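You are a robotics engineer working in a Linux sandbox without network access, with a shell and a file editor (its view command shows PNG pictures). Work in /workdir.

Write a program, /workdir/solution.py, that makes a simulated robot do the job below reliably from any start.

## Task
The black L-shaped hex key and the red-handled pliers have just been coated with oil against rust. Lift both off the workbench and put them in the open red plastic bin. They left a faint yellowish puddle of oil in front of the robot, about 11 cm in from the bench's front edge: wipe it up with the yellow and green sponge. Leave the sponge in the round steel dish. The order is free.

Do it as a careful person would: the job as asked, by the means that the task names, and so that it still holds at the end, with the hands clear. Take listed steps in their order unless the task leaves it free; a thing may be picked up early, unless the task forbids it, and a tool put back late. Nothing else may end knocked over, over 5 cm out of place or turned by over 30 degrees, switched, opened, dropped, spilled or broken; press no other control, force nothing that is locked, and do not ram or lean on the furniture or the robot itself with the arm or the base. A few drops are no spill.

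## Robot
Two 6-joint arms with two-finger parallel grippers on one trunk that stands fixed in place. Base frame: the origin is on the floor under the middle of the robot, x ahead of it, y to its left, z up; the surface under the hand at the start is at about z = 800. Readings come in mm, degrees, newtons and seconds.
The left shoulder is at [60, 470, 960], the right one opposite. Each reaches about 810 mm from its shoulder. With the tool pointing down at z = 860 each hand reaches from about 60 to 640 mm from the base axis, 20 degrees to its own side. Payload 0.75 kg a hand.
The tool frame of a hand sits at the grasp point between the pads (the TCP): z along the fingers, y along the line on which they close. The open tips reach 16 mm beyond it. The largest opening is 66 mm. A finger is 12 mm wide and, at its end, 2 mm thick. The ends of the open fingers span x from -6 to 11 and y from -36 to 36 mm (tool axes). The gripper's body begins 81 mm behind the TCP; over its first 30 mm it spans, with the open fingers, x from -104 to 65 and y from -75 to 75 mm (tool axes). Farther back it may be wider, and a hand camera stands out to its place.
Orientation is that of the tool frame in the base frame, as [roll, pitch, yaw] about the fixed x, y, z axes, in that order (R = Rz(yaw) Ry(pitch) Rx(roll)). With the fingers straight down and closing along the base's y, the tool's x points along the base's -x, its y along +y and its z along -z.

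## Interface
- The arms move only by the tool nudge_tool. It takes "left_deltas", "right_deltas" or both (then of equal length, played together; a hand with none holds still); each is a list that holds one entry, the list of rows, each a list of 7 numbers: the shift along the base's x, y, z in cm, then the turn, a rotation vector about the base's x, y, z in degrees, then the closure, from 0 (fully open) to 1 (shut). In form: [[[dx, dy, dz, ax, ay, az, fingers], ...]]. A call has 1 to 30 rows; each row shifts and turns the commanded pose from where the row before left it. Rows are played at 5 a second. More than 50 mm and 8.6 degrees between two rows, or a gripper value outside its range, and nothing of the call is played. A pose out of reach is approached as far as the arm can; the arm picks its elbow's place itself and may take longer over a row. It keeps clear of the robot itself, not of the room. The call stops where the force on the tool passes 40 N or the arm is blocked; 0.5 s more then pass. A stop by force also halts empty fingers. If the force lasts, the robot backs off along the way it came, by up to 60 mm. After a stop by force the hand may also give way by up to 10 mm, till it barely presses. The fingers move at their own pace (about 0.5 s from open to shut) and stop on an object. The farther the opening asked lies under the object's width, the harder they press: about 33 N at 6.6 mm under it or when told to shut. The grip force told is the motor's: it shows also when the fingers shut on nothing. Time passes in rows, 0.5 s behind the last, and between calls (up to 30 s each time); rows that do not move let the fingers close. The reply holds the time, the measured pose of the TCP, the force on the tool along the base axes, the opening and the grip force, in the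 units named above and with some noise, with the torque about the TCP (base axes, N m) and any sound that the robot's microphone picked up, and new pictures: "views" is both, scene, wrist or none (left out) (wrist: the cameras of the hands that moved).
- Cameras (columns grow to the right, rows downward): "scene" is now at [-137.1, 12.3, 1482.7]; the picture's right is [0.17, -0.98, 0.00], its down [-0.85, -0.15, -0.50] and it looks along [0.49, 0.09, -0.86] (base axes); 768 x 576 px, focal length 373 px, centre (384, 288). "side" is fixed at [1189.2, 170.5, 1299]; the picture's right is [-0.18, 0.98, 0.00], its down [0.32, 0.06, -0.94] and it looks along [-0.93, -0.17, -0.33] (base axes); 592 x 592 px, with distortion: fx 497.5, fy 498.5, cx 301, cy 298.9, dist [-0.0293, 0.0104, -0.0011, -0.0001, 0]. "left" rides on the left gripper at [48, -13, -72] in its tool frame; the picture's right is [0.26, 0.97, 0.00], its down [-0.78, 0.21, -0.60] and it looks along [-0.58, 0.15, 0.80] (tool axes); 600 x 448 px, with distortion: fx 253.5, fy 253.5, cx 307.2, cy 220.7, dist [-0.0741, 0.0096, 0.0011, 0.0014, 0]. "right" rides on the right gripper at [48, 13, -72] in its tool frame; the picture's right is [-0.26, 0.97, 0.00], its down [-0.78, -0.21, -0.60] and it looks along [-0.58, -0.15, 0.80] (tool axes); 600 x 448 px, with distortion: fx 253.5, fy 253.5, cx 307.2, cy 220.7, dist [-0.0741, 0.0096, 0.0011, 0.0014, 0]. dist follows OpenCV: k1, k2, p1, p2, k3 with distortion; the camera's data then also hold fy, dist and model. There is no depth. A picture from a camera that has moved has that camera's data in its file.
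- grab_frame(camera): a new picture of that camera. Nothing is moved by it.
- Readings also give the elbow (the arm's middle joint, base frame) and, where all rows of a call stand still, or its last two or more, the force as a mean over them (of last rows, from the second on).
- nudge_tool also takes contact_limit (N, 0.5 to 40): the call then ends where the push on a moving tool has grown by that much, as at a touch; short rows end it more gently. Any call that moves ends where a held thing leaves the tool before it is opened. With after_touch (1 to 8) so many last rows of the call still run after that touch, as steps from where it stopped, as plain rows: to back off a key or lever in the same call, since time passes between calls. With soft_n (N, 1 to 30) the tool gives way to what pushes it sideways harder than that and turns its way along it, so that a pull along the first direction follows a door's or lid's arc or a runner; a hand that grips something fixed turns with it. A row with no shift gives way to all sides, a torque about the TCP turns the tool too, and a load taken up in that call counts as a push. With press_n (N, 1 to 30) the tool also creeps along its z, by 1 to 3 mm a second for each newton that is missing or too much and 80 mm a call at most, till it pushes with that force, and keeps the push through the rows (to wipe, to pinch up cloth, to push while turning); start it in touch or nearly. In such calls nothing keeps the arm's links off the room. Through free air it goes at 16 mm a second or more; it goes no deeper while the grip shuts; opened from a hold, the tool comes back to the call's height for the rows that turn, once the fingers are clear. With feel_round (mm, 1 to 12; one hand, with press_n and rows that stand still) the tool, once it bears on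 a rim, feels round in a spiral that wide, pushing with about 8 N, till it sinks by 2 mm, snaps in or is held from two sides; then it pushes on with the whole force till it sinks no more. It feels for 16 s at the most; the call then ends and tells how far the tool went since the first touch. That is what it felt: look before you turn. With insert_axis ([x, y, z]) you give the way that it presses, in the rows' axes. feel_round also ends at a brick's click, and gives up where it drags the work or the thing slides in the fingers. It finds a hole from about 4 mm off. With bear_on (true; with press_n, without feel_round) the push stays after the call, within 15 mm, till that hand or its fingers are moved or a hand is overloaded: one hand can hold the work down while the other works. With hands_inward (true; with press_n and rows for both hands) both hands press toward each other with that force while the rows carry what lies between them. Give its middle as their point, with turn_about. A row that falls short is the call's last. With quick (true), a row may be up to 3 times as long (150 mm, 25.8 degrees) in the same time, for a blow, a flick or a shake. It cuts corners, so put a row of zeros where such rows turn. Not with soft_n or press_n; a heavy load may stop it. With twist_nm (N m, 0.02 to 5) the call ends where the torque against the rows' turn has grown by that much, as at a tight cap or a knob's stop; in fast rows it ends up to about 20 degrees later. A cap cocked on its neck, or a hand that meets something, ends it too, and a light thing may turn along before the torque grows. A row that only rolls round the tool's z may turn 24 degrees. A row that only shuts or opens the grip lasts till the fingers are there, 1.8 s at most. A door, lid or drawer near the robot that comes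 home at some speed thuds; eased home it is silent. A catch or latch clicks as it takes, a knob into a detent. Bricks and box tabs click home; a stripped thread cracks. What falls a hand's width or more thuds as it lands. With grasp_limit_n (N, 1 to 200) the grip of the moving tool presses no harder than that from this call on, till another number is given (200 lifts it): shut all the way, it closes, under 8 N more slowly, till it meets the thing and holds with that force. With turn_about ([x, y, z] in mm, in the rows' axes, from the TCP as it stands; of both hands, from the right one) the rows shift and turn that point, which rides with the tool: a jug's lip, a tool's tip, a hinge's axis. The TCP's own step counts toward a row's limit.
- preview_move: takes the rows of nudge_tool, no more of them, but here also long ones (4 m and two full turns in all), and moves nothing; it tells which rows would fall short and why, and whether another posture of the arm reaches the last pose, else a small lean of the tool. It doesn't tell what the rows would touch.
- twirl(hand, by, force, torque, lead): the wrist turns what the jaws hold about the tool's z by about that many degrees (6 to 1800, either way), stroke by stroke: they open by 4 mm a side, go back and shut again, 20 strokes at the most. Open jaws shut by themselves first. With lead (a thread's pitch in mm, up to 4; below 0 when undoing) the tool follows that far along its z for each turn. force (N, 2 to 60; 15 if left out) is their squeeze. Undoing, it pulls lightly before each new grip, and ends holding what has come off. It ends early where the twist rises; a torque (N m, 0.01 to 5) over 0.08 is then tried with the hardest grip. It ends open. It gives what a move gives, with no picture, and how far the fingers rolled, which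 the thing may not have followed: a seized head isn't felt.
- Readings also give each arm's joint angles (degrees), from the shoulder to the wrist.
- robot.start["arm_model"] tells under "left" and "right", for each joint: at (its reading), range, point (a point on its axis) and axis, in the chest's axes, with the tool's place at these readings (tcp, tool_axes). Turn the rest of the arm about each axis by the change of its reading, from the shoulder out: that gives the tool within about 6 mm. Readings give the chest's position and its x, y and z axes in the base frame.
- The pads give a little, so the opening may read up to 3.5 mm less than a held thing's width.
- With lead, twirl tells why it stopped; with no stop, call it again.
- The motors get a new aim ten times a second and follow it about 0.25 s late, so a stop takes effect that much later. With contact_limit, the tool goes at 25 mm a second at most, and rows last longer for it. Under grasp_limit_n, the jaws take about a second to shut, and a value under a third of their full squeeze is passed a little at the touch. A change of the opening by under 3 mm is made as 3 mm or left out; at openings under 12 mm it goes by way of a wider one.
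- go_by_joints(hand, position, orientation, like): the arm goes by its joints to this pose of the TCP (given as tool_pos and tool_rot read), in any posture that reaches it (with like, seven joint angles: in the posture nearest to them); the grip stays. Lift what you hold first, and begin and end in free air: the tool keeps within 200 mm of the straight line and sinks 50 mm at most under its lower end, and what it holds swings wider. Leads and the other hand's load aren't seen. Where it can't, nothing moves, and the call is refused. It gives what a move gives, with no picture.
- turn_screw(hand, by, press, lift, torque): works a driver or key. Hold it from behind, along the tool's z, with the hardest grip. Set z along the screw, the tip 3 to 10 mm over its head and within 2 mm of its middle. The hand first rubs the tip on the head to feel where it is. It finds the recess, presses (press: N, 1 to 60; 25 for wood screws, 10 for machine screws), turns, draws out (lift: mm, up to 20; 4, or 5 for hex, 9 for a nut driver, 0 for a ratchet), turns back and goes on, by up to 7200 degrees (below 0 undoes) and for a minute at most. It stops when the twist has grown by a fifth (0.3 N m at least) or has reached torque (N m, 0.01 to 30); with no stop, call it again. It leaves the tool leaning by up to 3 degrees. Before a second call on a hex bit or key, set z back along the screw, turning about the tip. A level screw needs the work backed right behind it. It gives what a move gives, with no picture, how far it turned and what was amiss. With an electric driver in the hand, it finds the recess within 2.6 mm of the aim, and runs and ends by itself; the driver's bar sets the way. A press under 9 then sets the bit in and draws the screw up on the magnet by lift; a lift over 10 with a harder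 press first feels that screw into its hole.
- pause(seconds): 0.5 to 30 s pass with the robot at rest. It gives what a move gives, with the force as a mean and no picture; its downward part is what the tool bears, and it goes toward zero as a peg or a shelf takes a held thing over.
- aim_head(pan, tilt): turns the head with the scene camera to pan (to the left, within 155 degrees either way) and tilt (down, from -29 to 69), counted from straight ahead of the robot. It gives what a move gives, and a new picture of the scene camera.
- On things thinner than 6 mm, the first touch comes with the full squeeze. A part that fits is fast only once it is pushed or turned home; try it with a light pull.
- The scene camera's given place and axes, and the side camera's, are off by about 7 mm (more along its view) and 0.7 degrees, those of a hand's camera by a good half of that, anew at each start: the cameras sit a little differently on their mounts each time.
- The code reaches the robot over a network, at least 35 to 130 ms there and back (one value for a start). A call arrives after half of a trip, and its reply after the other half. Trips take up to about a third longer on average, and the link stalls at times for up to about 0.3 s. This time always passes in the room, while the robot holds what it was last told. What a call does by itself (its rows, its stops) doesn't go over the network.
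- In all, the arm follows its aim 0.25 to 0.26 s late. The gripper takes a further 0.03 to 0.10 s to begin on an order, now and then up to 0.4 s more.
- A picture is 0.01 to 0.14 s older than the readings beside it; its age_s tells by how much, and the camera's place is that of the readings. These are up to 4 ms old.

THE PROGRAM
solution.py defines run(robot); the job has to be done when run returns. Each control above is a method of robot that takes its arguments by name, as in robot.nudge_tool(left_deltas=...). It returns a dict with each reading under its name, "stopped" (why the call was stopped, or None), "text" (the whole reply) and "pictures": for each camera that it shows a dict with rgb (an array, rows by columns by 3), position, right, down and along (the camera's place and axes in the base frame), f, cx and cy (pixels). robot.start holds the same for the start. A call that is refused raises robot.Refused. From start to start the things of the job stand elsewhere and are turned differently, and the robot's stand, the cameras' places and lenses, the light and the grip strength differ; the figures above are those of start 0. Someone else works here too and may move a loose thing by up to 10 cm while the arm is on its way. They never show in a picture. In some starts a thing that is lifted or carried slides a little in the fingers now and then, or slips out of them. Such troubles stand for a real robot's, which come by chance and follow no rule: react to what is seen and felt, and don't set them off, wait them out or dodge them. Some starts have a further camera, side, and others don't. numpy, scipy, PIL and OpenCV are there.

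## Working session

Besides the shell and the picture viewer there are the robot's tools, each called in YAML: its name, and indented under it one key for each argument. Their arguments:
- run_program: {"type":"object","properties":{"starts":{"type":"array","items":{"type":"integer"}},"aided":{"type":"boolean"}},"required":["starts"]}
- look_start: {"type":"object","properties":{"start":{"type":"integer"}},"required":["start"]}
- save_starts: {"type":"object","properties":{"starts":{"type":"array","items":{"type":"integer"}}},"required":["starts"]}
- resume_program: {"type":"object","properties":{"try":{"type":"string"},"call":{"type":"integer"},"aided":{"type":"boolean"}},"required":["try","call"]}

Start 0 reads:
t: 0.0
left_tool_pos: [273.5, 96.7, 1110.8]
left_tool_rot: [179.5, -0.4, 179.9]
left_ft_force: [-1.0, 0.5, -0.4]
left_torque: [-0.01, 0.02, -0.04]
left_width: 65.9
left_gripper_force: 0.1
left_joint angles: [60.2, 16.7, 0.0, 57.7, 0.1, 106.2, 60.1]
left_elbow: [131.0, 346.1, 1229.9]
right_tool_pos: [304.5, -181.4, 1111.9]
right_tool_rot: [-179.6, -0.4, -179.9]
right_ft_force: [-0.1, 0.2, 0.2]
right_torque: [-0.05, 0.01, 0.0]
right_width: 65.9
right_gripper_force: 0.2
right_joint angles: [49.7, 5.1, 0.0, 73.7, 0.1, 101.8, 49.5]
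right_elbow: [115.9, -404.0, 1253.9]
chest position: [0.0, 0.1, 960.0]
chest axes: [[1.0, 0.0, 0.0], [0.0, 1.0, 0.0], [0.0, 0.0, 1.0]]
head pan, tilt: [10.0, 59.8]
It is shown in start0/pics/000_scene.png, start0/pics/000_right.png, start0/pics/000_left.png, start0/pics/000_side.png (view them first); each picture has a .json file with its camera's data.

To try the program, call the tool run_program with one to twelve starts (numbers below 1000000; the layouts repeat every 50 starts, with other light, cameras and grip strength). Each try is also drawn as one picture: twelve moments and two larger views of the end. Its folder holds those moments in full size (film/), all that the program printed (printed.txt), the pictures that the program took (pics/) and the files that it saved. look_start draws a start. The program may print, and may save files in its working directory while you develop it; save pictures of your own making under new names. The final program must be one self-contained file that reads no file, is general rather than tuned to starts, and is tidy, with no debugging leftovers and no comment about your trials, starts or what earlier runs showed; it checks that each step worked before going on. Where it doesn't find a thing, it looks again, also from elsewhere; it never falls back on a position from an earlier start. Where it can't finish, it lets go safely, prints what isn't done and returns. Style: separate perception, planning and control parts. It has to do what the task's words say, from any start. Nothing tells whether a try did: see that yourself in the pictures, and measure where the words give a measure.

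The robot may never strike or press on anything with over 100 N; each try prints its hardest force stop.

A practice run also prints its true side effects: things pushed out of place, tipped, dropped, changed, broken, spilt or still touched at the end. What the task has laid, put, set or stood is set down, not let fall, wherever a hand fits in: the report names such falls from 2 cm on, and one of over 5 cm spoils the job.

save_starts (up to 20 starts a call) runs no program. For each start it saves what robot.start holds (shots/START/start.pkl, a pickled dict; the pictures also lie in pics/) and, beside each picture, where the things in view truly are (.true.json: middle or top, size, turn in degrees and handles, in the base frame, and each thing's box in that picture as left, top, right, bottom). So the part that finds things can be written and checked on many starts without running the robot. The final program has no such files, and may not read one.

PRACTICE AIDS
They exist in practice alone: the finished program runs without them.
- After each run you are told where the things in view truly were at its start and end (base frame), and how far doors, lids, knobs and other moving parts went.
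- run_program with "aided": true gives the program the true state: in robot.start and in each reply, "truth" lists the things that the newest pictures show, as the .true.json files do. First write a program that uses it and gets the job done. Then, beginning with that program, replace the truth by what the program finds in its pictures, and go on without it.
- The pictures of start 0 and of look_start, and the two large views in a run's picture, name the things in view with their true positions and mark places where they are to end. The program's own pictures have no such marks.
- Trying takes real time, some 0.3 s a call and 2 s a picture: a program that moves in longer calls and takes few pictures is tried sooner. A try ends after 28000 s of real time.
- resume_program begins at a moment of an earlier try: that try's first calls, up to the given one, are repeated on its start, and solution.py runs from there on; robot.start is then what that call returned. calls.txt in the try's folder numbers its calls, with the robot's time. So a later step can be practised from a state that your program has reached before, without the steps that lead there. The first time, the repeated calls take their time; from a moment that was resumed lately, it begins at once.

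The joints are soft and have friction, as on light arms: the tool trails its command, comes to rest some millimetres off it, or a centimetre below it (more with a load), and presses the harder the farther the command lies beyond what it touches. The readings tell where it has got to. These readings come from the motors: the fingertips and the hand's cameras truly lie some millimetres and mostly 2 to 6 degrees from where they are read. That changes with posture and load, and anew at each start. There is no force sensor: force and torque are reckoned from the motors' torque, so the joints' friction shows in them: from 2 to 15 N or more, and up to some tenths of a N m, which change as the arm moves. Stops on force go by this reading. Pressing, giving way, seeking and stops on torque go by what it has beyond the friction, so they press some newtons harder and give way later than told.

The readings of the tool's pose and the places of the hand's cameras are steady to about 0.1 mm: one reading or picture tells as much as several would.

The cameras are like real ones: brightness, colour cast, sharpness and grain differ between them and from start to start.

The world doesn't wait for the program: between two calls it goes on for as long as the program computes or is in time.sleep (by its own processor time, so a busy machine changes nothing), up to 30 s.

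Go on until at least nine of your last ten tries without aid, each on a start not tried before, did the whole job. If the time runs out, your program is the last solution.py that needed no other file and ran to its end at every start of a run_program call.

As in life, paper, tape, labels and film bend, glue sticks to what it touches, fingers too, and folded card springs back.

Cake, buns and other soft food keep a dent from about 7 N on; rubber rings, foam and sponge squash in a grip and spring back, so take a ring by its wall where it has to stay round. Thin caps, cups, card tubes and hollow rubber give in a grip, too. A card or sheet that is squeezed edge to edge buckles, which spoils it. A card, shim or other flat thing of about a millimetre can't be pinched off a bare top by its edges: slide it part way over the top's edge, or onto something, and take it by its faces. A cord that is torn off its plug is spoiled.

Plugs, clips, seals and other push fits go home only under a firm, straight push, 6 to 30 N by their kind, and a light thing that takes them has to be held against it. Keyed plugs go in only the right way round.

```bash
cd /workdir; ls -laR . | head -60; cat start0/pics/*.json; nproc; free -g; python3 -c "import cv2, numpy, scipy, sys; print(cv2.__version__, numpy.__version__, scipy.__version__, sys.version)"; pip list 2>/dev/null
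```

```text
.:
total 16
drwxr-xr-x  4 agent agent 4096 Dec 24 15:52 .
drwxr-xr-x 22 root  root  4096 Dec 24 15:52 ..
drwxr-xr-x  2 agent agent 4096 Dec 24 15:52 pics
drwxr-xr-x  3 agent agent 4096 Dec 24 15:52 start0

./pics:
total 8
drwxr-xr-x 2 agent agent 4096 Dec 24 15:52 .
drwxr-xr-x 4 agent agent 4096 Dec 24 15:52 ..

./start0:
total 12
drwxr-xr-x 3 agent agent 4096 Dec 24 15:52 .
drwxr-xr-x 4 agent agent 4096 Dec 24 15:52 ..
drwxr-xr-x 2 agent agent 4096 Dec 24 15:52 pics

./start0/pics:
total 1844
drwxr-xr-x 2 agent agent   4096 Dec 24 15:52 .
drwxr-xr-x 3 agent agent   4096 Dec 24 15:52 ..
-rw-r--r-- 1 agent agent    271 Jan  1  1970 000_left.json
-rw-r--r-- 1 agent agent 375789 Jan  1  1970 000_left.png
-rw-r--r-- 1 agent agent    276 Jan  1  1970 000_right.json
-rw-r--r-- 1 agent agent 309523 Jan  1  1970 000_right.png
-rw-r--r-- 1 agent agent    195 Jan  1  1970 000_scene.json
-rw-r--r-- 1 agent agent 643368 Jan  1  1970 000_scene.png
-rw-r--r-- 1 agent agent    276 Jan  1  1970 000_side.json
-rw-r--r-- 1 agent agent 524979 Jan  1  1970 000_side.png
{"position": [226.0, 83.3, 1183.5], "right": [-0.2546, 0.967, 0.0114], "down": [0.7796, 0.1983, 0.594], "along": [0.5722, 0.1601, -0.8044], "f": 253.5, "cx": 307.2, "cy": 220.7, "fy": 253.5, "dist": [-0.0741, 0.0096, 0.0011, 0.0014, 0], "model": "radial", "age_s": 0.045}{"position": [257.3, -168.2, 1185.3], "right": [0.2535, 0.9673, -0.0075], "down": [0.7806, -0.1999, 0.5923], "along": [0.5714, -0.156, -0.8057], "f": 253.5, "cx": 307.2, "cy": 220.7, "fy": 253.5, "dist": [-0.0741, 0.0096, 0.0011, 0.0014, 0], "model": "radial", "age_s": 0.038}{"position": [-137.1, 12.3, 1482.7], "right": [0.1736, -0.9848, 0.0], "down": [-0.8514, -0.1501, -0.5026], "along": [0.495, 0.0873, -0.8645], "f": 373.4, "cx": 384.0, "cy": 288.0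, "age_s": 0.045}{"position": [1189.2, 170.5, 1299.0], "right": [-0.1801, 0.9837, 0.0], "down": [0.3233, 0.0592, -0.9444], "along": [-0.929, -0.1701, -0.3287], "f": 497.5, "cx": 301.0, "cy": 298.9, "fy": 498.5, "dist": [-0.0293, 0.0104, -0.0011, -0.0001, 0], "model": "radial", "age_s": 0.044}2
               total        used        free      shared  buff/cache   available
Mem:               3           0           3           0           0           3
Swap:              0           0           0
4.12.0 2.3.5 1.16.1 3.13.15 (main, Aug  5 2026, 12:25:43) [GCC 15.3.0]
```

View /workdir/start0/pics/000_scene.png

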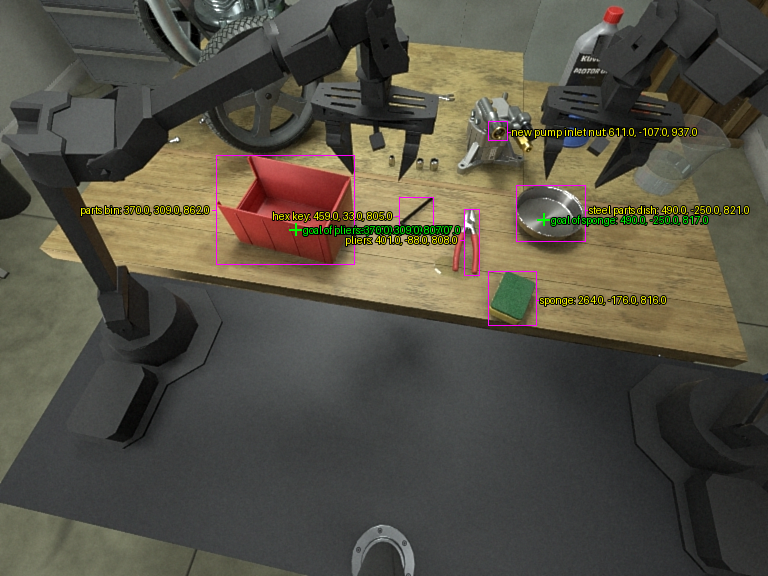

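View /workdir/start0/pics/000_right.png

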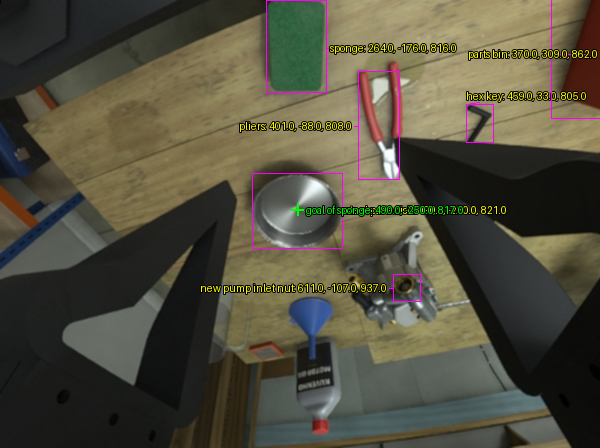

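View /workdir/start0/pics/000_left.png

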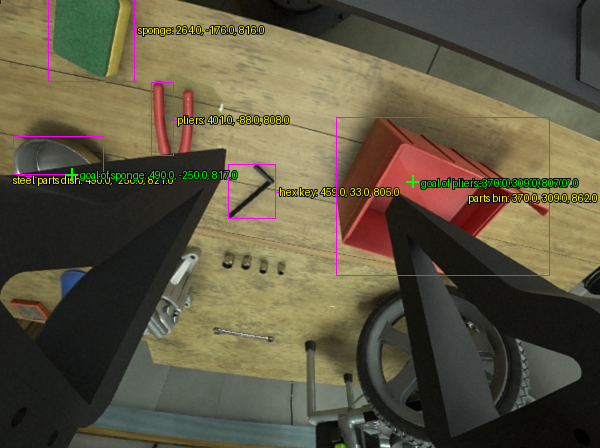

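View /workdir/start0/pics/000_side.png

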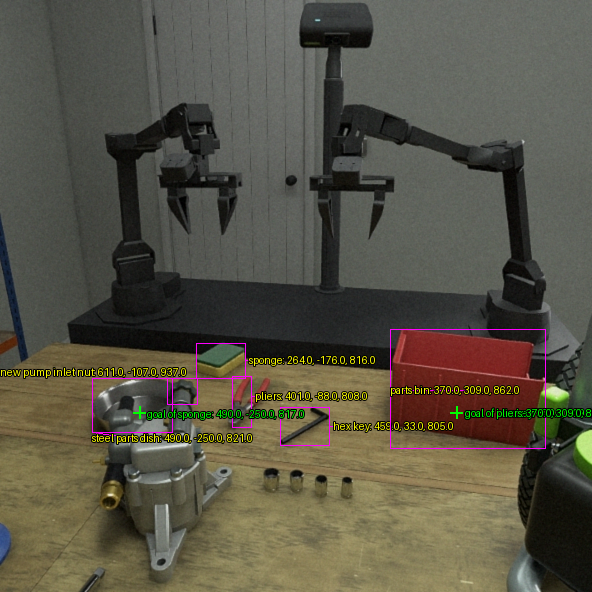

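save_starts:
  starts: [0,1,2,3,4,5,6,7,8,9,10,11,12,13,14,15,16,17,18,19]

```text
shots/0: start.pkl, pics/000_scene.true.json, pics/000_right.true.json, pics/000_left.true.json, pics/000_side.true.json
shots/1: start.pkl, pics/000_scene.true.json, pics/000_right.true.json, pics/000_left.true.json, pics/000_side.true.json
shots/2: start.pkl, pics/000_scene.true.json, pics/000_right.true.json, pics/000_left.true.json, pics/000_side.true.json
shots/3: start.pkl, pics/000_scene.true.json, pics/000_right.true.json, pics/000_left.true.json, pics/000_side.true.json
shots/4: start.pkl, pics/000_scene.true.json, pics/000_right.true.json, pics/000_left.true.json, pics/000_side.true.json
shots/5: start.pkl, pics/000_scene.true.json, pics/000_right.true.json, pics/000_left.true.json, pics/000_side.true.json
shots/6: start.pkl, pics/000_scene.true.json, pics/000_right.true.json, pics/000_left.true.json, pics/000_side.true.json
shots/7: start.pkl, pics/000_scene.true.json, pics/000_right.true.json, pics/000_left.true.json, pics/000_side.true.json
shots/8: start.pkl, pics/000_scene.true.json, pics/000_right.true.json, pics/000_left.true.json, pics/000_side.true.json
shots/9: start.pkl, pics/000_scene.true.json, pics/000_right.true.json, pics/000_left.true.json, pics/000_side.true.json
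shots/10: start.pkl, pics/000_scene.true.json, pics/000_right.true.json, pics/000_left.true.json, pics/000_side.true.json
shots/11: start.pkl, pics/000_scene.true.json, pics/000_right.true.json, pics/000_left.true.json, pics/000_side.true.json
shots/12: start.pkl, pics/000_scene.true.json, pics/000_right.true.json, pics/000_left.true.json, pics/000_side.true.json
shots/13: start.pkl, pics/000_scene.true.json, pics/000_right.true.json, pics/000_left.true.json, pics/000_side.true.json
shots/14: start.pkl, pics/000_scene.true.json, pics/000_right.true.json, pics/000_left.true.json, pics/000_side.true.json
shots/15: start.pkl, pics/000_scene.true.json, pics/000_right.true.json, pics/000_left.true.json, pics/000_side.true.json
shots/16: start.pkl, pics/000_scene.true.json, pics/000_right.true.json, pics/000_left.true.json, pics/000_side.true.json
shots/17: start.pkl, pics/000_scene.true.json, pics/000_right.true.json, pics/000_left.true.json, pics/000_side.true.json
shots/18: start.pkl, pics/000_scene.true.json, pics/000_right.true.json, pics/000_left.true.json, pics/000_side.true.json
shots/19: start.pkl, pics/000_scene.true.json, pics/000_right.true.json, pics/000_left.true.json, pics/000_side.true.json
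```

```bash
cd /workdir; ls -R shots/0; cat shots/0/pics/000_scene.true.json; echo; cat shots/0/pics/000_left.true.json; python3 -c "
import pickle
d=pickle.load(open('shots/0/start.pkl','rb'))
for k,v in d.items():
    if k=='pictures':
        for c,p in v.items(): print(c,{a:(b if a!='rgb' else b.shape) for a,b in p.items()})
    else: print(k,':',v)
"
```

```text
shots/0:
pics
start.pkl

shots/0/pics:
000_left.json
000_left.png
000_left.true.json
000_right.json
000_right.png
000_right.true.json
000_scene.json
000_scene.png
000_scene.true.json
000_side.json
000_side.png
000_side.true.json
{"time_s": 0.0, "things": [{"name": "hex key", "centre": [459.0, 33.0, 805.0], "size": [41.0, 114.0, 9.0], "yaw": -124.0, "tilt": 0, "foot_top_z": [800.0, 809.0], "box": [399, 197, 433, 233]}, {"name": "parts bin", "centre": [370.0, 309.0, 862.0], "size": [150.0, 235.0, 125.0], "yaw": 174.0, "tilt": 0, "foot_top_z": [800.0, 925.0], "handles": [[383.0, 423.0, 865.0]], "box": [216, 155, 354, 264]}, {"name": "pliers", "centre": [401.0, -88.0, 808.0], "size": [173.0, 40.0, 16.0], "yaw": 0.0, "tilt": 1, "foot_top_z": [798.0, 817.0], "handles": [[361.0, -80.0, 807.0]], "box": [464, 209, 479, 275]}, {"name": "sponge", "centre": [264.0, -176.0, 816.0], "corners": [[316.0, -161.0, 803.0], [231.0, -134.0, 803.0], [212.0, -191.0, 803.0], [297.0, -218.0, 829.0]], "top_z": 832.0, "box": [488, 271, 536, 325]}, {"name": "steel parts dish", "centre": [490.0, -250.0, 821.0], "size": [150.0, 146.0, 42.0], "yaw": -90.0, "tilt": 0, "foot_top_z": [800.0, 842.0], "box": [516, 185, 585, 241]}, {"name": "new pump inlet nut", "centre": [611.0, -107.0, 937.0], "handles": [[611.0, -107.0, 937.0]], "moves": "turns", "axis": [0.94, 0.34, 0.0], "pivot": [612.0, -107.0, 937.0], "now": -0.0, "shut_open": [0.0, 360.0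], "box": [488, 121, 507, 140]}]}
{"time_s": 0.0, "things": [{"name": "hex key", "centre": [459.0, 33.0, 805.0], "size": [41.0, 114.0, 9.0], "yaw": -124.0, "tilt": 0, "foot_top_z": [800.0, 809.0], "box": [228, 164, 275, 218]}, {"name": "parts bin", "centre": [370.0, 309.0, 862.0], "size": [150.0, 235.0, 125.0], "yaw": 174.0, "tilt": 0, "foot_top_z": [800.0, 925.0], "handles": [[383.0, 423.0, 865.0]], "box": [336, 117, 549, 275]}, {"name": "pliers", "centre": [401.0, -88.0, 808.0], "size": [173.0, 40.0, 16.0], "yaw": 0.0, "tilt": 1, "foot_top_z": [798.0, 817.0], "handles": [[361.0, -80.0, 807.0]], "box": [151, 82, 173, 155]}, {"name": "sponge", "centre": [264.0, -176.0, 816.0], "corners": [[316.0, -161.0, 803.0], [231.0, -134.0, 803.0], [212.0, -191.0, 803.0], [297.0, -218.0, 829.0]], "top_z": 832.0, "box": [48, -19, 134, 81]}, {"name": "steel parts dish", "centre": [490.0, -250.0, 821.0], "size": [150.0, 146.0, 42.0], "yaw": -90.0, "tilt": 0, "foot_top_z": [800.0, 842.0], "box": [13, 136, 103, 174]}, {"name": "new pump inlet nut", "centre": [611.0, -107.0, 937.0], "handles": [[611.0, -107.0, 937.0]], "moves": "turns", "axis": [0.94, 0.34, 0.0], "pivot": [612.0, -107.0, 937.0], "now": -0.0, "shut_open": [0.0, 360.0]}]}stopped : None
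text : t: 0.0
left_tool_pos: [273.5, 96.7, 1110.8]
left_tool_rot: [179.5, -0.4, 179.9]
left_ft_force: [-1.0, 0.5, -0.4]
left_torque: [-0.01, 0.02, -0.04]
left_width: 65.9
left_gripper_force: 0.1
left_joint angles: [60.2, 16.7, 0.0, 57.7, 0.1, 106.2, 60.1]
left_elbow: [131.0, 346.1, 1229.9]
right_tool_pos: [304.5, -181.4, 1111.9]
right_tool_rot: [-179.6, -0.4, -179.9]
right_ft_force: [-0.1, 0.2, 0.2]
right_torque: [-0.05, 0.01, 0.0]
right_width: 65.9
right_gripper_force: 0.2
right_joint angles: [49.7, 5.1, 0.0, 73.7, 0.1, 101.8, 49.5]
right_elbow: [115.9, -404.0, 1253.9]
chest position: [0.0, 0.1, 960.0]
chest axes: [[1.0, 0.0, 0.0], [0.0, 1.0, 0.0], [0.0, 0.0, 1.0]]
head pan, tilt: [10.0, 59.8]
t : 0.0
left_tool_pos : [273.5, 96.7, 1110.8]
left_tool_rot : [179.5, -0.4, 179.9]
left_ft_force : [-1.0, 0.5, -0.4]
left_torque : [-0.01, 0.02, -0.04]
left_width : 65.9
left_gripper_force : 0.1
left_joint angles : [60.2, 16.7, 0.0, 57.7, 0.1, 106.2, 60.1]
left_elbow : [131.0, 346.1, 1229.9]
right_tool_pos : [304.5, -181.4, 1111.9]
right_tool_rot : [-179.6, -0.4, -179.9]
right_ft_force : [-0.1, 0.2, 0.2]
right_torque : [-0.05, 0.01, 0.0]
right_width : 65.9
right_gripper_force : 0.2
right_joint angles : [49.7, 5.1, 0.0, 73.7, 0.1, 101.8, 49.5]
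right_elbow : [115.9, -404.0, 1253.9]
chest position : [0.0, 0.1, 960.0]
chest axes : [[1.0, 0.0, 0.0], [0.0, 1.0, 0.0], [0.0, 0.0, 1.0]]
head pan, tilt : [10.0, 59.8]
scene {'position': array([-137.1,   12.3, 1482.7]), 'right': array([ 0.1736, -0.9848,  0.    ]), 'down': array([-0.8514, -0.1501, -0.5026]), 'along': array([ 0.495 ,  0.0873, -0.8645]), 'f': 373.4, 'cx': 384.0, 'cy': 288.0, 'age_s': 0.045, 'rgb': (576, 768, 3)}
right {'position': array([ 257.3, -168.2, 1185.3]), 'right': array([ 0.2535,  0.9673, -0.0075]), 'down': array([ 0.7806, -0.1999,  0.5923]), 'along': array([ 0.5714, -0.156 , -0.8057]), 'f': 253.5, 'cx': 307.2, 'cy': 220.7, 'fy': 253.5, 'dist': array([-0.0741,  0.0096,  0.0011,  0.0014,  0.    ]), 'model': 'radial', 'age_s': 0.038, 'rgb': (448, 600, 3)}
left {'position': array([ 226. ,   83.3, 1183.5]), 'right': array([-0.2546,  0.967 ,  0.0114]), 'down': array([0.7796, 0.1983, 0.594 ]), 'along': array([ 0.5722,  0.1601, -0.8044]), 'f': 253.5, 'cx': 307.2, 'cy': 220.7, 'fy': 253.5, 'dist': array([-0.0741,  0.0096,  0.0011,  0.0014,  0.    ]), 'model': 'radial', 'age_s': 0.045, 'rgb': (448, 600, 3)}
side {'position': array([1189.2,  170.5, 1299. ]), 'right': array([-0.1801,  0.9837,  0.    ]), 'down': array([ 0.3233,  0.0592, -0.9444]), 'along': array([-0.929 , -0.1701, -0.3287]), 'f': 497.5, 'cx': 301.0, 'cy': 298.9, 'fy': 498.5, 'dist': array([-0.0293,  0.0104, -0.0011, -0.0001,  0.    ]), 'model': 'radial', 'age_s': 0.044, 'rgb': (592, 592, 3)}
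arm_model : {'left': {'at': [60.2, 16.7, 0.0, 57.75, 0.09, 106.2, 60.07], 'range': [[-175.0, 175.0], [-104.0, 70.0], [0.0, 0.0], [2.0, 178.0], [-175.0, 175.0], [-105.0, 126.0], [-175.0, 175.0]], 'point': [[60.0, 470.0, -48.1], [60.0, 470.0, 0.0], [60.0, 470.0, 0.0], [131.2, 345.7, 270.2], [227.0, 178.5, 323.8], [274.8, 94.9, 350.6], [274.1, 95.8, 245.9]], 'axis': [[0.0, 0.0, -1.0], [0.8678, 0.497, 0.0], [0.0, 0.0, 0.0], [0.8678, 0.497, 0.0], [-0.4788, 0.836, -0.2681], [0.868, 0.4966, -0.0015], [0.0069, -0.0092, 0.9999]], 'slides': [False, False, False, False, False, False, False], 'tcp': [273.5, 96.7, 150.9], 'tool_axes': [[-1.0, 0.0018, 0.0061], [0.0018, 1.0, 0.0091], [-0.0061, 0.0091, -0.9999]]}, 'right': {'at': [49.7, 5.08, 0.0, 73.71, 0.09, 101.77, 49.55], 'range': [[-175.0, 175.0], [-104.0, 70.0], [0.0, 0.0], [2.0, 178.0], [-175.0, 175.0], [-105.0, 126.0], [-175.0, 175.0]], 'point': [[60.0, -470.0, -48.0], [60.0, -470.0, 0.0], [60.0, -470.0, 0.0], [115.6, -404.5, 293.5], [242.5, -254.9, 332.4], [305.9, -180.1, 351.9], [305.1, -180.7, 247.1]], 'axis': [[0.0, 0.0, 1.0], [-0.7626, 0.6468, 0.0], [0.0, 0.0, 0.0], [-0.7626, 0.6468, 0.0], [0.6345, 0.7481, 0.1944], [-0.7628, 0.6466, 0.0016], [-0.0075, -0.0065, -1.0]], 'slides': [False, False, False, False, False, False, False], 'tcp': [304.5, -181.4, 152.1], 'tool_axes': [[-1.0, -0.0021, 0.0067], [-0.0022, 1.0, -0.0065], [-0.0067, -0.0065, -1.0]]}}
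```

save_starts:
  starts: [20,21,22,23,24,25,26,27,28,29]

```text
shots/20: start.pkl, pics/000_scene.true.json, pics/000_right.true.json, pics/000_left.true.json, pics/000_side.true.json
shots/21: start.pkl, pics/000_scene.true.json, pics/000_right.true.json, pics/000_left.true.json, pics/000_side.true.json
shots/22: start.pkl, pics/000_scene.true.json, pics/000_right.true.json, pics/000_left.true.json, pics/000_side.true.json
shots/23: start.pkl, pics/000_scene.true.json, pics/000_right.true.json, pics/000_left.true.json, pics/000_side.true.json
shots/24: start.pkl, pics/000_scene.true.json, pics/000_right.true.json, pics/000_left.true.json, pics/000_side.true.json
shots/25: start.pkl, pics/000_scene.true.json, pics/000_right.true.json, pics/000_left.true.json, pics/000_side.true.json
shots/26: start.pkl, pics/000_scene.true.json, pics/000_right.true.json, pics/000_left.true.json, pics/000_side.true.json
shots/27: start.pkl, pics/000_scene.true.json, pics/000_right.true.json, pics/000_left.true.json, pics/000_side.true.json
shots/28: start.pkl, pics/000_scene.true.json, pics/000_right.true.json, pics/000_left.true.json, pics/000_side.true.json
shots/29: start.pkl, pics/000_scene.true.json, pics/000_right.true.json, pics/000_left.true.json, pics/000_side.true.json
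```

```bash
cd /workdir; mkdir -p tools view; cat > tools/mont.py <<'E'
import sys, cv2, numpy as np
def mont(ims, cols, out, scale=1.0, labels=None):
    h=max(i.shape[0] for i in ims); w=max(i.shape[1] for i in ims)
    rows=(len(ims)+cols-1)//cols
    M=np.zeros((rows*h,cols*w,3),np.uint8)
    for k,i in enumerate(ims):
        i=i.copy()
        if labels is not None: cv2.putText(i,str(labels[k]),(5,22),0,0.7,(0,255,255),2)
        M[k//cols*h:k//cols*h+i.shape[0],k%cols*w:k%cols*w+i.shape[1]]=i
    if scale!=1: M=cv2.resize(M,None,fx=scale,fy=scale,interpolation=cv2.INTER_AREA if scale<1 else cv2.INTER_CUBIC)
    cv2.imwrite(out,M)
if __name__=='__main__':
    out=sys.argv[1]; cols=int(sys.argv[2]); sc=float(sys.argv[3])
    fs=sys.argv[4:]
    mont([cv2.imread(f) for f in fs],cols,out,sc,[f.split('/')[-1][:-4] for f in fs])
E
python3 - <<'E'
import pickle,json,sys
sys.path.insert(0,'tools')
from mont import *
ims=[]
for s in range(20):
    d=pickle.load(open(f'shots/{s}/start.pkl','rb'))
    T={}
    for c in d['pictures']:
        for t in json.load(open(f'shots/{s}/pics/000_{c}.true.json'))['things']: T[t['name']]=t
    p=d['pictures']
    print(s, list(p), d['head pan, tilt'], p['scene']['position'], p['scene']['f'], p['left']['f'], d['left_tool_pos'], d['right_tool_pos'], d['chest position'])
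    for n,t in T.items(): print('    ',n,t['centre'],t.get('size'),t.get('yaw'),t.get('foot_top_z'), t.get('corners',''))
    ims.append(p['scene']['rgb'][:,:,::-1])
mont(ims[:6],3,'view/a.png',1,range(6))
mont(ims[6:12],3,'view/b.png',1,range(6,12))
E
```

```text
0 ['scene', 'right', 'left', 'side'] [10.0, 59.8] [-137.1   12.3 1482.7] 373.4 253.5 [273.5, 96.7, 1110.8] [304.5, -181.4, 1111.9] [0.0, 0.1, 960.0]
     hex key [459.0, 33.0, 805.0] [41.0, 114.0, 9.0] -124.0 [800.0, 809.0] 
     parts bin [370.0, 309.0, 862.0] [150.0, 235.0, 125.0] 174.0 [800.0, 925.0] 
     pliers [401.0, -88.0, 808.0] [173.0, 40.0, 16.0] 0.0 [798.0, 817.0] 
     sponge [264.0, -176.0, 816.0] None None None [[316.0, -161.0, 803.0], [231.0, -134.0, 803.0], [212.0, -191.0, 803.0], [297.0, -218.0, 829.0]]
     steel parts dish [490.0, -250.0, 821.0] [150.0, 146.0, 42.0] -90.0 [800.0, 842.0] 
     new pump inlet nut [611.0, -107.0, 937.0] None None None 
1 ['scene', 'right', 'left', 'side'] [11.4, 58.9] [-136.3   14.3 1483.8] 339.3 253.5 [274.2, 95.2, 1110.6] [273.6, -97.3, 1111.1] [0.1, -0.0, 959.9]
     hex key [411.0, 142.0, 805.0] [41.0, 114.0, 9.0] 86.0 [800.0, 809.0] 
     parts bin [357.0, 303.0, 862.0] [150.0, 235.0, 125.0] 6.0 [800.0, 925.0] 
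     pliers [401.0, -38.0, 808.0] [173.0, 40.0, 16.0] 0.0 [798.0, 817.0] 
     sponge [317.0, -152.0, 816.0] None None None [[371.0, -147.0, 817.0], [292.0, -104.0, 829.0], [263.0, -157.0, 817.0], [342.0, -200.0, 803.0]]
     steel parts dish [490.0, -200.0, 821.0] [150.0, 146.0, 42.0] -90.0 [800.0, 842.0] 
     new pump inlet nut [611.0, -57.0, 937.0] None None None 
     socket [615.0, 108.0, 813.0] [21.0, 21.0, 27.0] -75.0 [800.0, 827.0] 
2 ['scene', 'right', 'left', 'side'] [8.2, 55.1] [-130.9   11.  1488.5] 296.1 253.5 [275.8, 90.8, 1110.2] [314.1, -164.9, 1111.4] [-0.1, -0.0, 959.9]
     hex key [522.0, 24.0, 805.0] [41.0, 114.0, 9.0] -90.0 [800.0, 809.0] 
     parts bin [342.0, 278.0, 862.0] [150.0, 235.0, 125.0] -19.0 [800.0, 925.0] 
     pliers [424.0, -84.0, 808.0] [173.0, 40.0, 16.0] 86.0 [798.0, 817.0] 
     sponge [362.0, -264.0, 816.0] None None None [[416.0, -262.0, 817.0], [381.0, -213.0, 803.0], [308.0, -266.0, 803.0], [343.0, -315.0, 803.0]]
     steel parts dish [551.0, -304.0, 821.0] [150.0, 146.0, 42.0] 179.0 [800.0, 842.0] 
     new pump inlet nut [611.0, -107.0, 937.0] None None None 
3 ['scene', 'right', 'left', 'side'] [-12.8, 41.6] [-119.3  -19.9 1508.6] 333.0 253.5 [397.2, 469.4, 1106.7] [288.5, -205.4, 1111.9] [-0.1, -0.2, 959.9]
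     hex key [547.0, -36.0, 805.0] [41.0, 114.0, 9.0] 121.0 [800.0, 809.0] 
     parts bin [372.0, 80.0, 862.0] [150.0, 235.0, 125.0] 1.0 [800.0, 925.0] 
     pliers [451.0, -138.0, 808.0] [173.0, 40.0, 16.0] 0.0 [798.0, 817.0] 
     sponge [400.0, -342.0, 816.0] None None None [[440.0, -378.0, 803.0], [418.0, -291.0, 803.0], [360.0, -306.0, 817.0], [382.0, -393.0, 829.0]]
     steel parts dish [540.0, -300.0, 821.0] [150.0, 146.0, 42.0] -90.0 [800.0, 842.0] 
     right washer wheel [686.0, 386.0, 953.0] None None None 
     hose coupler [743.0, 646.0, 1169.0] [40.0, 39.0, 127.0] -135.0 [1103.0, 1236.0] 
     new pump inlet nut [661.0, -157.0, 937.0] None None None 
     dipstick [818.0, 436.0, 1101.0] [30.0, 30.0, 53.0] -124.0 [1068.0, 1134.0] 
     oil filler neck [830.0, 439.0, 1090.0] None None None 
     fuel tank [820.0, 528.0, 1192.0] None None None 
     pump bolt [646.0, 688.0, 806.0] [17.0, 17.0, 54.0] -138.0 [793.0, 819.0] 
4 ['scene', 'right', 'left', 'side'] [9.3, 59.1] [-136.    11.6 1483.7] 338.3 253.5 [288.0, 38.8, 1109.8] [297.8, -192.7, 1112.1] [0.1, 0.1, 960.2]
     hex key [478.0, 5.0, 805.0] [41.0, 114.0, 9.0] -142.0 [800.0, 809.0] 
     parts bin [381.0, 199.0, 862.0] [150.0, 235.0, 125.0] 179.0 [800.0, 925.0] 
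     pliers [401.0, -88.0, 808.0] [173.0, 40.0, 16.0] 0.0 [798.0, 817.0] 
     sponge [375.0, -256.0, 816.0] None None None [[423.0, -231.0, 803.0], [334.0, -221.0, 803.0], [327.0, -281.0, 803.0], [416.0, -291.0, 829.0]]
     steel parts dish [515.0, -311.0, 821.0] [150.0, 146.0, 42.0] -91.0 [800.0, 842.0] 
     new pump inlet nut [611.0, -107.0, 937.0] None None None 
     socket [615.0, 130.0, 813.0] [17.0, 17.0, 27.0] -115.0 [800.0, 827.0] 
5 ['scene', 'right', 'left', 'side'] [9.6, 51.8] [-127.    13.4 1492.4] 335.6 253.5 [285.0, 56.7, 1110.7] [294.5, -196.8, 1112.1] [-0.0, 0.1, 960.0]
     hex key [511.0, 56.0, 805.0] [41.0, 114.0, 9.0] 7.0 [800.0, 809.0] 
     parts bin [332.0, 294.0, 862.0] [150.0, 235.0, 125.0] -74.0 [800.0, 925.0] 
     pliers [401.0, -88.0, 808.0] [173.0, 40.0, 16.0] 0.0 [798.0, 817.0] 
     sponge [344.0, -291.0, 816.0] None None None [[397.0, -280.0, 803.0], [354.0, -238.0, 803.0], [291.0, -302.0, 817.0], [334.0, -344.0, 803.0]]
     steel parts dish [490.0, -250.0, 821.0] [150.0, 146.0, 42.0] -90.0 [800.0, 842.0] 
     new pump inlet nut [611.0, -107.0, 937.0] None None None 
     socket [615.0, 130.0, 813.0] [17.0, 17.0, 27.0] -115.0 [800.0, 827.0] 
6 ['scene', 'right', 'left', 'side'] [10.6, 56.8] [-133.5   13.7 1486.6] 358.6 253.5 [276.8, 89.8, 1110.0] [291.9, -200.8, 1148.0] [-0.1, -0.0, 960.0]
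     hex key [532.0, 11.0, 805.0] [41.0, 114.0, 9.0] 67.0 [800.0, 809.0] 
     parts bin [374.0, 221.0, 862.0] [150.0, 235.0, 125.0] -121.0 [800.0, 925.0] 
     pliers [451.0, -88.0, 808.0] [173.0, 40.0, 16.0] 0.0 [798.0, 817.0] 
     sponge [380.0, -271.0, 816.0] None None None [[426.0, -298.0, 803.0], [423.0, -239.0, 803.0], [334.0, -243.0, 817.0], [337.0, -303.0, 803.0]]
     steel parts dish [528.0, -270.0, 821.0] [150.0, 146.0, 42.0] 4.0 [800.0, 842.0] 
     new pump inlet nut [661.0, -107.0, 937.0] None None None 
7 ['scene', 'right', 'left', 'side'] [-7.6, 49.8] [-125.3  -10.9 1496.2] 345.8 253.5 [286.8, 46.7, 1110.4] [311.3, -279.2, 1136.5] [0.0, 0.1, 960.1]
     hex key [469.0, -7.0, 805.0] [41.0, 114.0, 9.0] -100.0 [800.0, 809.0] 
     parts bin [312.0, 201.0, 862.0] [150.0, 235.0, 125.0] -27.0 [800.0, 925.0] 
     pliers [401.0, -138.0, 808.0] [173.0, 40.0, 16.0] 0.0 [798.0, 817.0] 
     sponge [449.0, -240.0, 816.0] None None None [[487.0, -202.0, 817.0], [429.0, -190.0, 803.0], [411.0, -278.0, 803.0], [469.0, -290.0, 803.0]]
     steel parts dish [446.0, -396.0, 821.0] [150.0, 146.0, 42.0] 88.0 [800.0, 842.0] 
     new pump inlet nut [611.0, -157.0, 937.0] None None None 
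     socket [619.0, 44.0, 813.0] [19.0, 19.0, 27.0] -95.0 [800.0, 827.0] 
8 ['scene', 'right', 'left', 'side'] [12.2, 49.7] [-126.3   17.5 1496.3] 370.5 253.5 [263.0, 122.5, 1135.6] [271.4, -101.5, 1110.6] [0.0, 0.0, 959.8]
     hex key [446.0, 52.0, 805.0] [41.0, 114.0, 9.0] 137.0 [800.0, 809.0] 
     parts bin [334.0, 322.0, 862.0] [150.0, 235.0, 125.0] 26.0 [800.0, 925.0] 
     pliers [401.0, -38.0, 808.0] [173.0, 40.0, 16.0] 0.0 [798.0, 817.0] 
     sponge [292.0, -188.0, 816.0] None None None [[345.0, -195.0, 803.0], [278.0, -136.0, 803.0], [239.0, -181.0, 803.0], [306.0, -240.0, 817.0]]
     steel parts dish [449.0, -183.0, 821.0] [150.0, 146.0, 42.0] 81.0 [800.0, 842.0] 
     new pump inlet nut [611.0, -57.0, 937.0] None None None 
9 ['scene', 'right', 'left', 'side'] [9.5, 49.8] [-125.6   13.6 1496.2] 379.4 253.5 [275.9, 91.2, 1110.7] [314.5, -164.0, 1111.8] [-0.0, 0.1, 960.0]
     hex key [474.0, 19.0, 805.0] [41.0, 114.0, 9.0] 156.0 [800.0, 809.0] 
     parts bin [320.0, 312.0, 862.0] [150.0, 235.0, 125.0] 80.0 [800.0, 925.0] 
     pliers [401.0, -88.0, 808.0] [173.0, 40.0, 16.0] 0.0 [798.0, 817.0] 
     sponge [265.0, -271.0, 816.0] None None None [[318.0, -262.0, 803.0], [236.0, -225.0, 817.0], [212.0, -280.0, 803.0], [294.0, -317.0, 803.0]]
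     steel parts dish [450.0, -245.0, 821.0] [150.0, 146.0, 42.0] 78.0 [800.0, 842.0] 
     new pump inlet nut [611.0, -107.0, 937.0] None None None 
     socket [619.0, 94.0, 813.0] [19.0, 19.0, 27.0] -95.0 [800.0, 827.0] 
10 ['scene', 'right', 'left', 'side'] [-8.8, 57.0] [-133.5  -11.4 1486.2] 355.0 253.5 [283.7, 63.2, 1110.7] [260.9, -125.9, 1149.5] [0.1, -0.1, 959.9]
     hex key [524.0, 73.0, 805.0] [41.0, 114.0, 9.0] -116.0 [800.0, 809.0] 
     parts bin [309.0, 146.0, 862.0] [150.0, 235.0, 125.0] 79.0 [800.0, 925.0] 
     pliers [380.0, -73.0, 808.0] [173.0, 40.0, 16.0] -165.0 [798.0, 817.0] 
     sponge [311.0, -197.0, 816.0] None None None [[365.0, -192.0, 817.0], [286.0, -149.0, 803.0], [257.0, -202.0, 817.0], [336.0, -245.0, 829.0]]
     steel parts dish [470.0, -236.0, 821.0] [150.0, 146.0, 42.0] 175.0 [800.0, 842.0] 
     new pump inlet nut [611.0, -107.0, 937.0] None None None 
     socket [619.0, 22.0, 813.0] [24.0, 24.0, 27.0] -55.0 [800.0, 827.0] 
11 ['scene', 'right', 'left', 'side'] [5.0, 52.4] [-127.5    7.  1492.5] 339.4 253.5 [359.0, 680.9, 1098.0] [314.4, -163.7, 1111.7] [-0.1, -0.0, 960.1]
     hex key [604.0, 101.0, 805.0] [41.0, 114.0, 9.0] -15.0 [800.0, 809.0] 
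     parts bin [331.0, 234.0, 862.0] [150.0, 235.0, 125.0] 177.0 [800.0, 925.0] 
     pliers [432.0, -80.0, 808.0] [173.0, 40.0, 16.0] 174.0 [798.0, 817.0] 
     sponge [377.0, -194.0, 816.0] None None None [[430.0, -200.0, 803.0], [403.0, -147.0, 803.0], [323.0, -188.0, 817.0], [351.0, -241.0, 803.0]]
     steel parts dish [446.0, -340.0, 821.0] [150.0, 146.0, 42.0] -4.0 [800.0, 842.0] 
     hose coupler [743.0, 696.0, 1169.0] [40.0, 39.0, 127.0] -135.0 [1103.0, 1236.0] 
     new pump inlet nut [661.0, -107.0, 937.0] None None None 
     pump bolt [646.0, 738.0, 806.0] [17.0, 17.0, 54.0] -138.0 [793.0, 819.0] 
     right washer wheel [686.0, 436.0, 953.0] None None None 
12 ['scene', 'right', 'left', 'side'] [0.9, 46.1] [-1.2090e+02  1.3000e+00  1.5017e+03] 381.1 253.5 [278.5, 82.9, 1131.2] [310.5, -170.4, 1111.8] [-0.0, -0.2, 960.1]
     hex key [509.0, 100.0, 805.0] [41.0, 114.0, 9.0] 64.0 [800.0, 809.0] 
     parts bin [300.0, 151.0, 862.0] [150.0, 235.0, 125.0] 6.0 [800.0, 925.0] 
     pliers [406.0, -78.0, 808.0] [173.0, 40.0, 16.0] -173.0 [798.0, 817.0] 
     sponge [345.0, -206.0, 816.0] None None None [[392.0, -232.0, 803.0], [387.0, -173.0, 817.0], [298.0, -180.0, 829.0], [303.0, -239.0, 817.0]]
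     steel parts dish [490.0, -250.0, 821.0] [150.0, 146.0, 42.0] -90.0 [800.0, 842.0] 
     new pump inlet nut [611.0, -107.0, 937.0] None None None 
13 ['scene', 'right', 'left', 'side'] [-1.1, 51.0] [-125.8   -1.6 1494.5] 341.4 253.5 [284.1, 61.1, 1110.4] [366.1, -304.4, 1112.1] [-0.2, 0.0, 959.9]
     hex key [505.0, 9.0, 805.0] [41.0, 114.0, 9.0] 96.0 [800.0, 809.0] 
     parts bin [360.0, 191.0, 862.0] [150.0, 235.0, 125.0] -38.0 [800.0, 925.0] 
     pliers [469.0, -120.0, 808.0] [173.0, 40.0, 16.0] 93.0 [798.0, 817.0] 
     sponge [366.0, -325.0, 816.0] None None None [[411.0, -355.0, 803.0], [411.0, -295.0, 803.0], [321.0, -295.0, 817.0], [321.0, -355.0, 803.0]]
     steel parts dish [506.0, -356.0, 821.0] [150.0, 146.0, 42.0] -178.0 [800.0, 842.0] 
     new pump inlet nut [661.0, -157.0, 937.0] None None None 
14 ['scene', 'right', 'left', 'side'] [2.3, 59.3] [-135.4    3.  1483.3] 361.3 253.5 [282.4, 68.4, 1110.0] [263.3, -120.6, 1111.1] [-0.1, 0.0, 960.1]
     hex key [454.0, 89.0, 805.0] [41.0, 114.0, 9.0] 6.0 [800.0, 809.0] 
     parts bin [335.0, 251.0, 862.0] [150.0, 235.0, 125.0] 88.0 [800.0, 925.0] 
     pliers [401.0, -38.0, 808.0] [173.0, 40.0, 16.0] 0.0 [798.0, 817.0] 
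     sponge [289.0, -263.0, 816.0] None None None [[319.0, -308.0, 803.0], [319.0, -218.0, 829.0], [259.0, -218.0, 803.0], [259.0, -308.0, 803.0]]
     steel parts dish [434.0, -211.0, 821.0] [150.0, 146.0, 42.0] 172.0 [800.0, 842.0] 
     new pump inlet nut [611.0, -57.0, 937.0] None None None 
15 ['scene', 'right', 'left', 'side'] [0.9, 46.9] [-1.2160e+02  1.4000e+00  1.5004e+03] 374.8 253.5 [284.9, 56.6, 1110.4] [296.0, -195.1, 1137.1] [0.1, -0.1, 960.0]
     hex key [407.0, 33.0, 805.0] [41.0, 114.0, 9.0] 88.0 [800.0, 809.0] 
     parts bin [365.0, 290.0, 862.0] [150.0, 235.0, 125.0] 169.0 [800.0, 925.0] 
     pliers [392.0, -92.0, 808.0] [173.0, 40.0, 16.0] -152.0 [798.0, 817.0] 
     sponge [303.0, -235.0, 816.0] None None None [[354.0, -253.0, 803.0], [339.0, -195.0, 817.0], [252.0, -217.0, 829.0], [267.0, -275.0, 803.0]]
     steel parts dish [490.0, -250.0, 821.0] [150.0, 146.0, 42.0] -90.0 [800.0, 842.0] 
     new pump inlet nut [611.0, -107.0, 937.0] None None None 
     socket [615.0, 58.0, 813.0] [21.0, 21.0, 27.0] -75.0 [800.0, 827.0] 
16 ['scene', 'right', 'left', 'side'] [10.0, 62.7] [-138.8   12.  1475.5] 382.3 253.5 [264.4, 120.3, 1111.2] [275.5, -90.7, 1111.0] [-0.1, 0.1, 959.9]
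     hex key [487.0, 134.0, 805.0] [41.0, 114.0, 9.0] -81.0 [800.0, 809.0] 
     parts bin [302.0, 235.0, 862.0] [150.0, 235.0, 125.0] 18.0 [800.0, 925.0] 
     pliers [415.0, -13.0, 808.0] [173.0, 40.0, 16.0] 175.0 [798.0, 817.0] 
     sponge [314.0, -132.0, 816.0] None None None [[368.0, -137.0, 803.0], [298.0, -81.0, 803.0], [260.0, -127.0, 803.0], [330.0, -184.0, 829.0]]
     steel parts dish [490.0, -200.0, 821.0] [150.0, 146.0, 42.0] -90.0 [800.0, 842.0] 
     new pump inlet nut [611.0, -57.0, 937.0] None None None 
17 ['scene', 'right', 'left', 'side'] [-3.0, 53.9] [-129.1   -4.  1490.3] 293.9 253.5 [270.8, 104.5, 1111.2] [258.3, -132.2, 1132.7] [0.0, 0.0, 960.1]
     hex key [580.0, 108.0, 805.0] [41.0, 114.0, 9.0] 23.0 [800.0, 809.0] 
     parts bin [385.0, 246.0, 862.0] [150.0, 235.0, 125.0] 33.0 [800.0, 925.0] 
     pliers [451.0, -88.0, 808.0] [173.0, 40.0, 16.0] 0.0 [798.0, 817.0] 
     sponge [369.0, -248.0, 816.0] None None None [[421.0, -263.0, 817.0], [362.0, -195.0, 803.0], [317.0, -234.0, 817.0], [375.0, -302.0, 829.0]]
     steel parts dish [540.0, -250.0, 821.0] [150.0, 146.0, 42.0] -90.0 [800.0, 842.0] 
18 ['scene', 'right', 'left', 'side'] [6.8, 57.5] [-133.7    8.8 1485.6] 398.4 253.5 [286.5, 48.4, 1109.6] [288.6, -205.3, 1111.9] [0.0, -0.2, 960.0]
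     hex key [567.0, 48.0, 805.0] [41.0, 114.0, 9.0] 119.0 [800.0, 809.0] 
     parts bin [370.0, 237.0, 862.0] [150.0, 235.0, 125.0] -123.0 [800.0, 925.0] 
     pliers [451.0, -138.0, 808.0] [173.0, 40.0, 16.0] 0.0 [798.0, 817.0] 
     sponge [337.0, -322.0, 816.0] None None None [[382.0, -351.0, 817.0], [347.0, -269.0, 829.0], [292.0, -293.0, 803.0], [327.0, -375.0, 803.0]]
     steel parts dish [540.0, -300.0, 821.0] [150.0, 146.0, 42.0] -90.0 [800.0, 842.0] 
     new pump inlet nut [661.0, -157.0, 937.0] None None None 
19 ['scene', 'right', 'left', 'side'] [-0.3, 62.4] [-1.3940e+02 -3.0000e-01  1.4796e+03] 286.4 253.5 [288.7, 33.5, 1106.3] [328.8, -259.0, 1111.9] [-0.0, -0.0, 960.0]
     hex key [459.0, 14.0, 805.0] [41.0, 114.0, 9.0] 131.0 [800.0, 809.0] 
     parts bin [282.0, 261.0, 862.0] [150.0, 235.0, 125.0] 7.0 [800.0, 925.0] 
     pliers [405.0, -83.0, 808.0] [173.0, 40.0, 16.0] -176.0 [798.0, 817.0] 
     sponge [341.0, -279.0, 816.0] None None None [[392.0, -297.0, 829.0], [377.0, -239.0, 803.0], [290.0, -261.0, 803.0], [305.0, -319.0, 803.0]]
     steel parts dish [487.0, -351.0, 821.0] [150.0, 146.0, 42.0] 92.0 [800.0, 842.0] 
     new pump inlet nut [611.0, -107.0, 937.0] None None None 
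     socket [619.0, 22.0, 813.0] [24.0, 24.0, 27.0] -55.0 [800.0, 827.0] 
     new pump soap barb [703.0, -184.0, 880.0] None None None 
```

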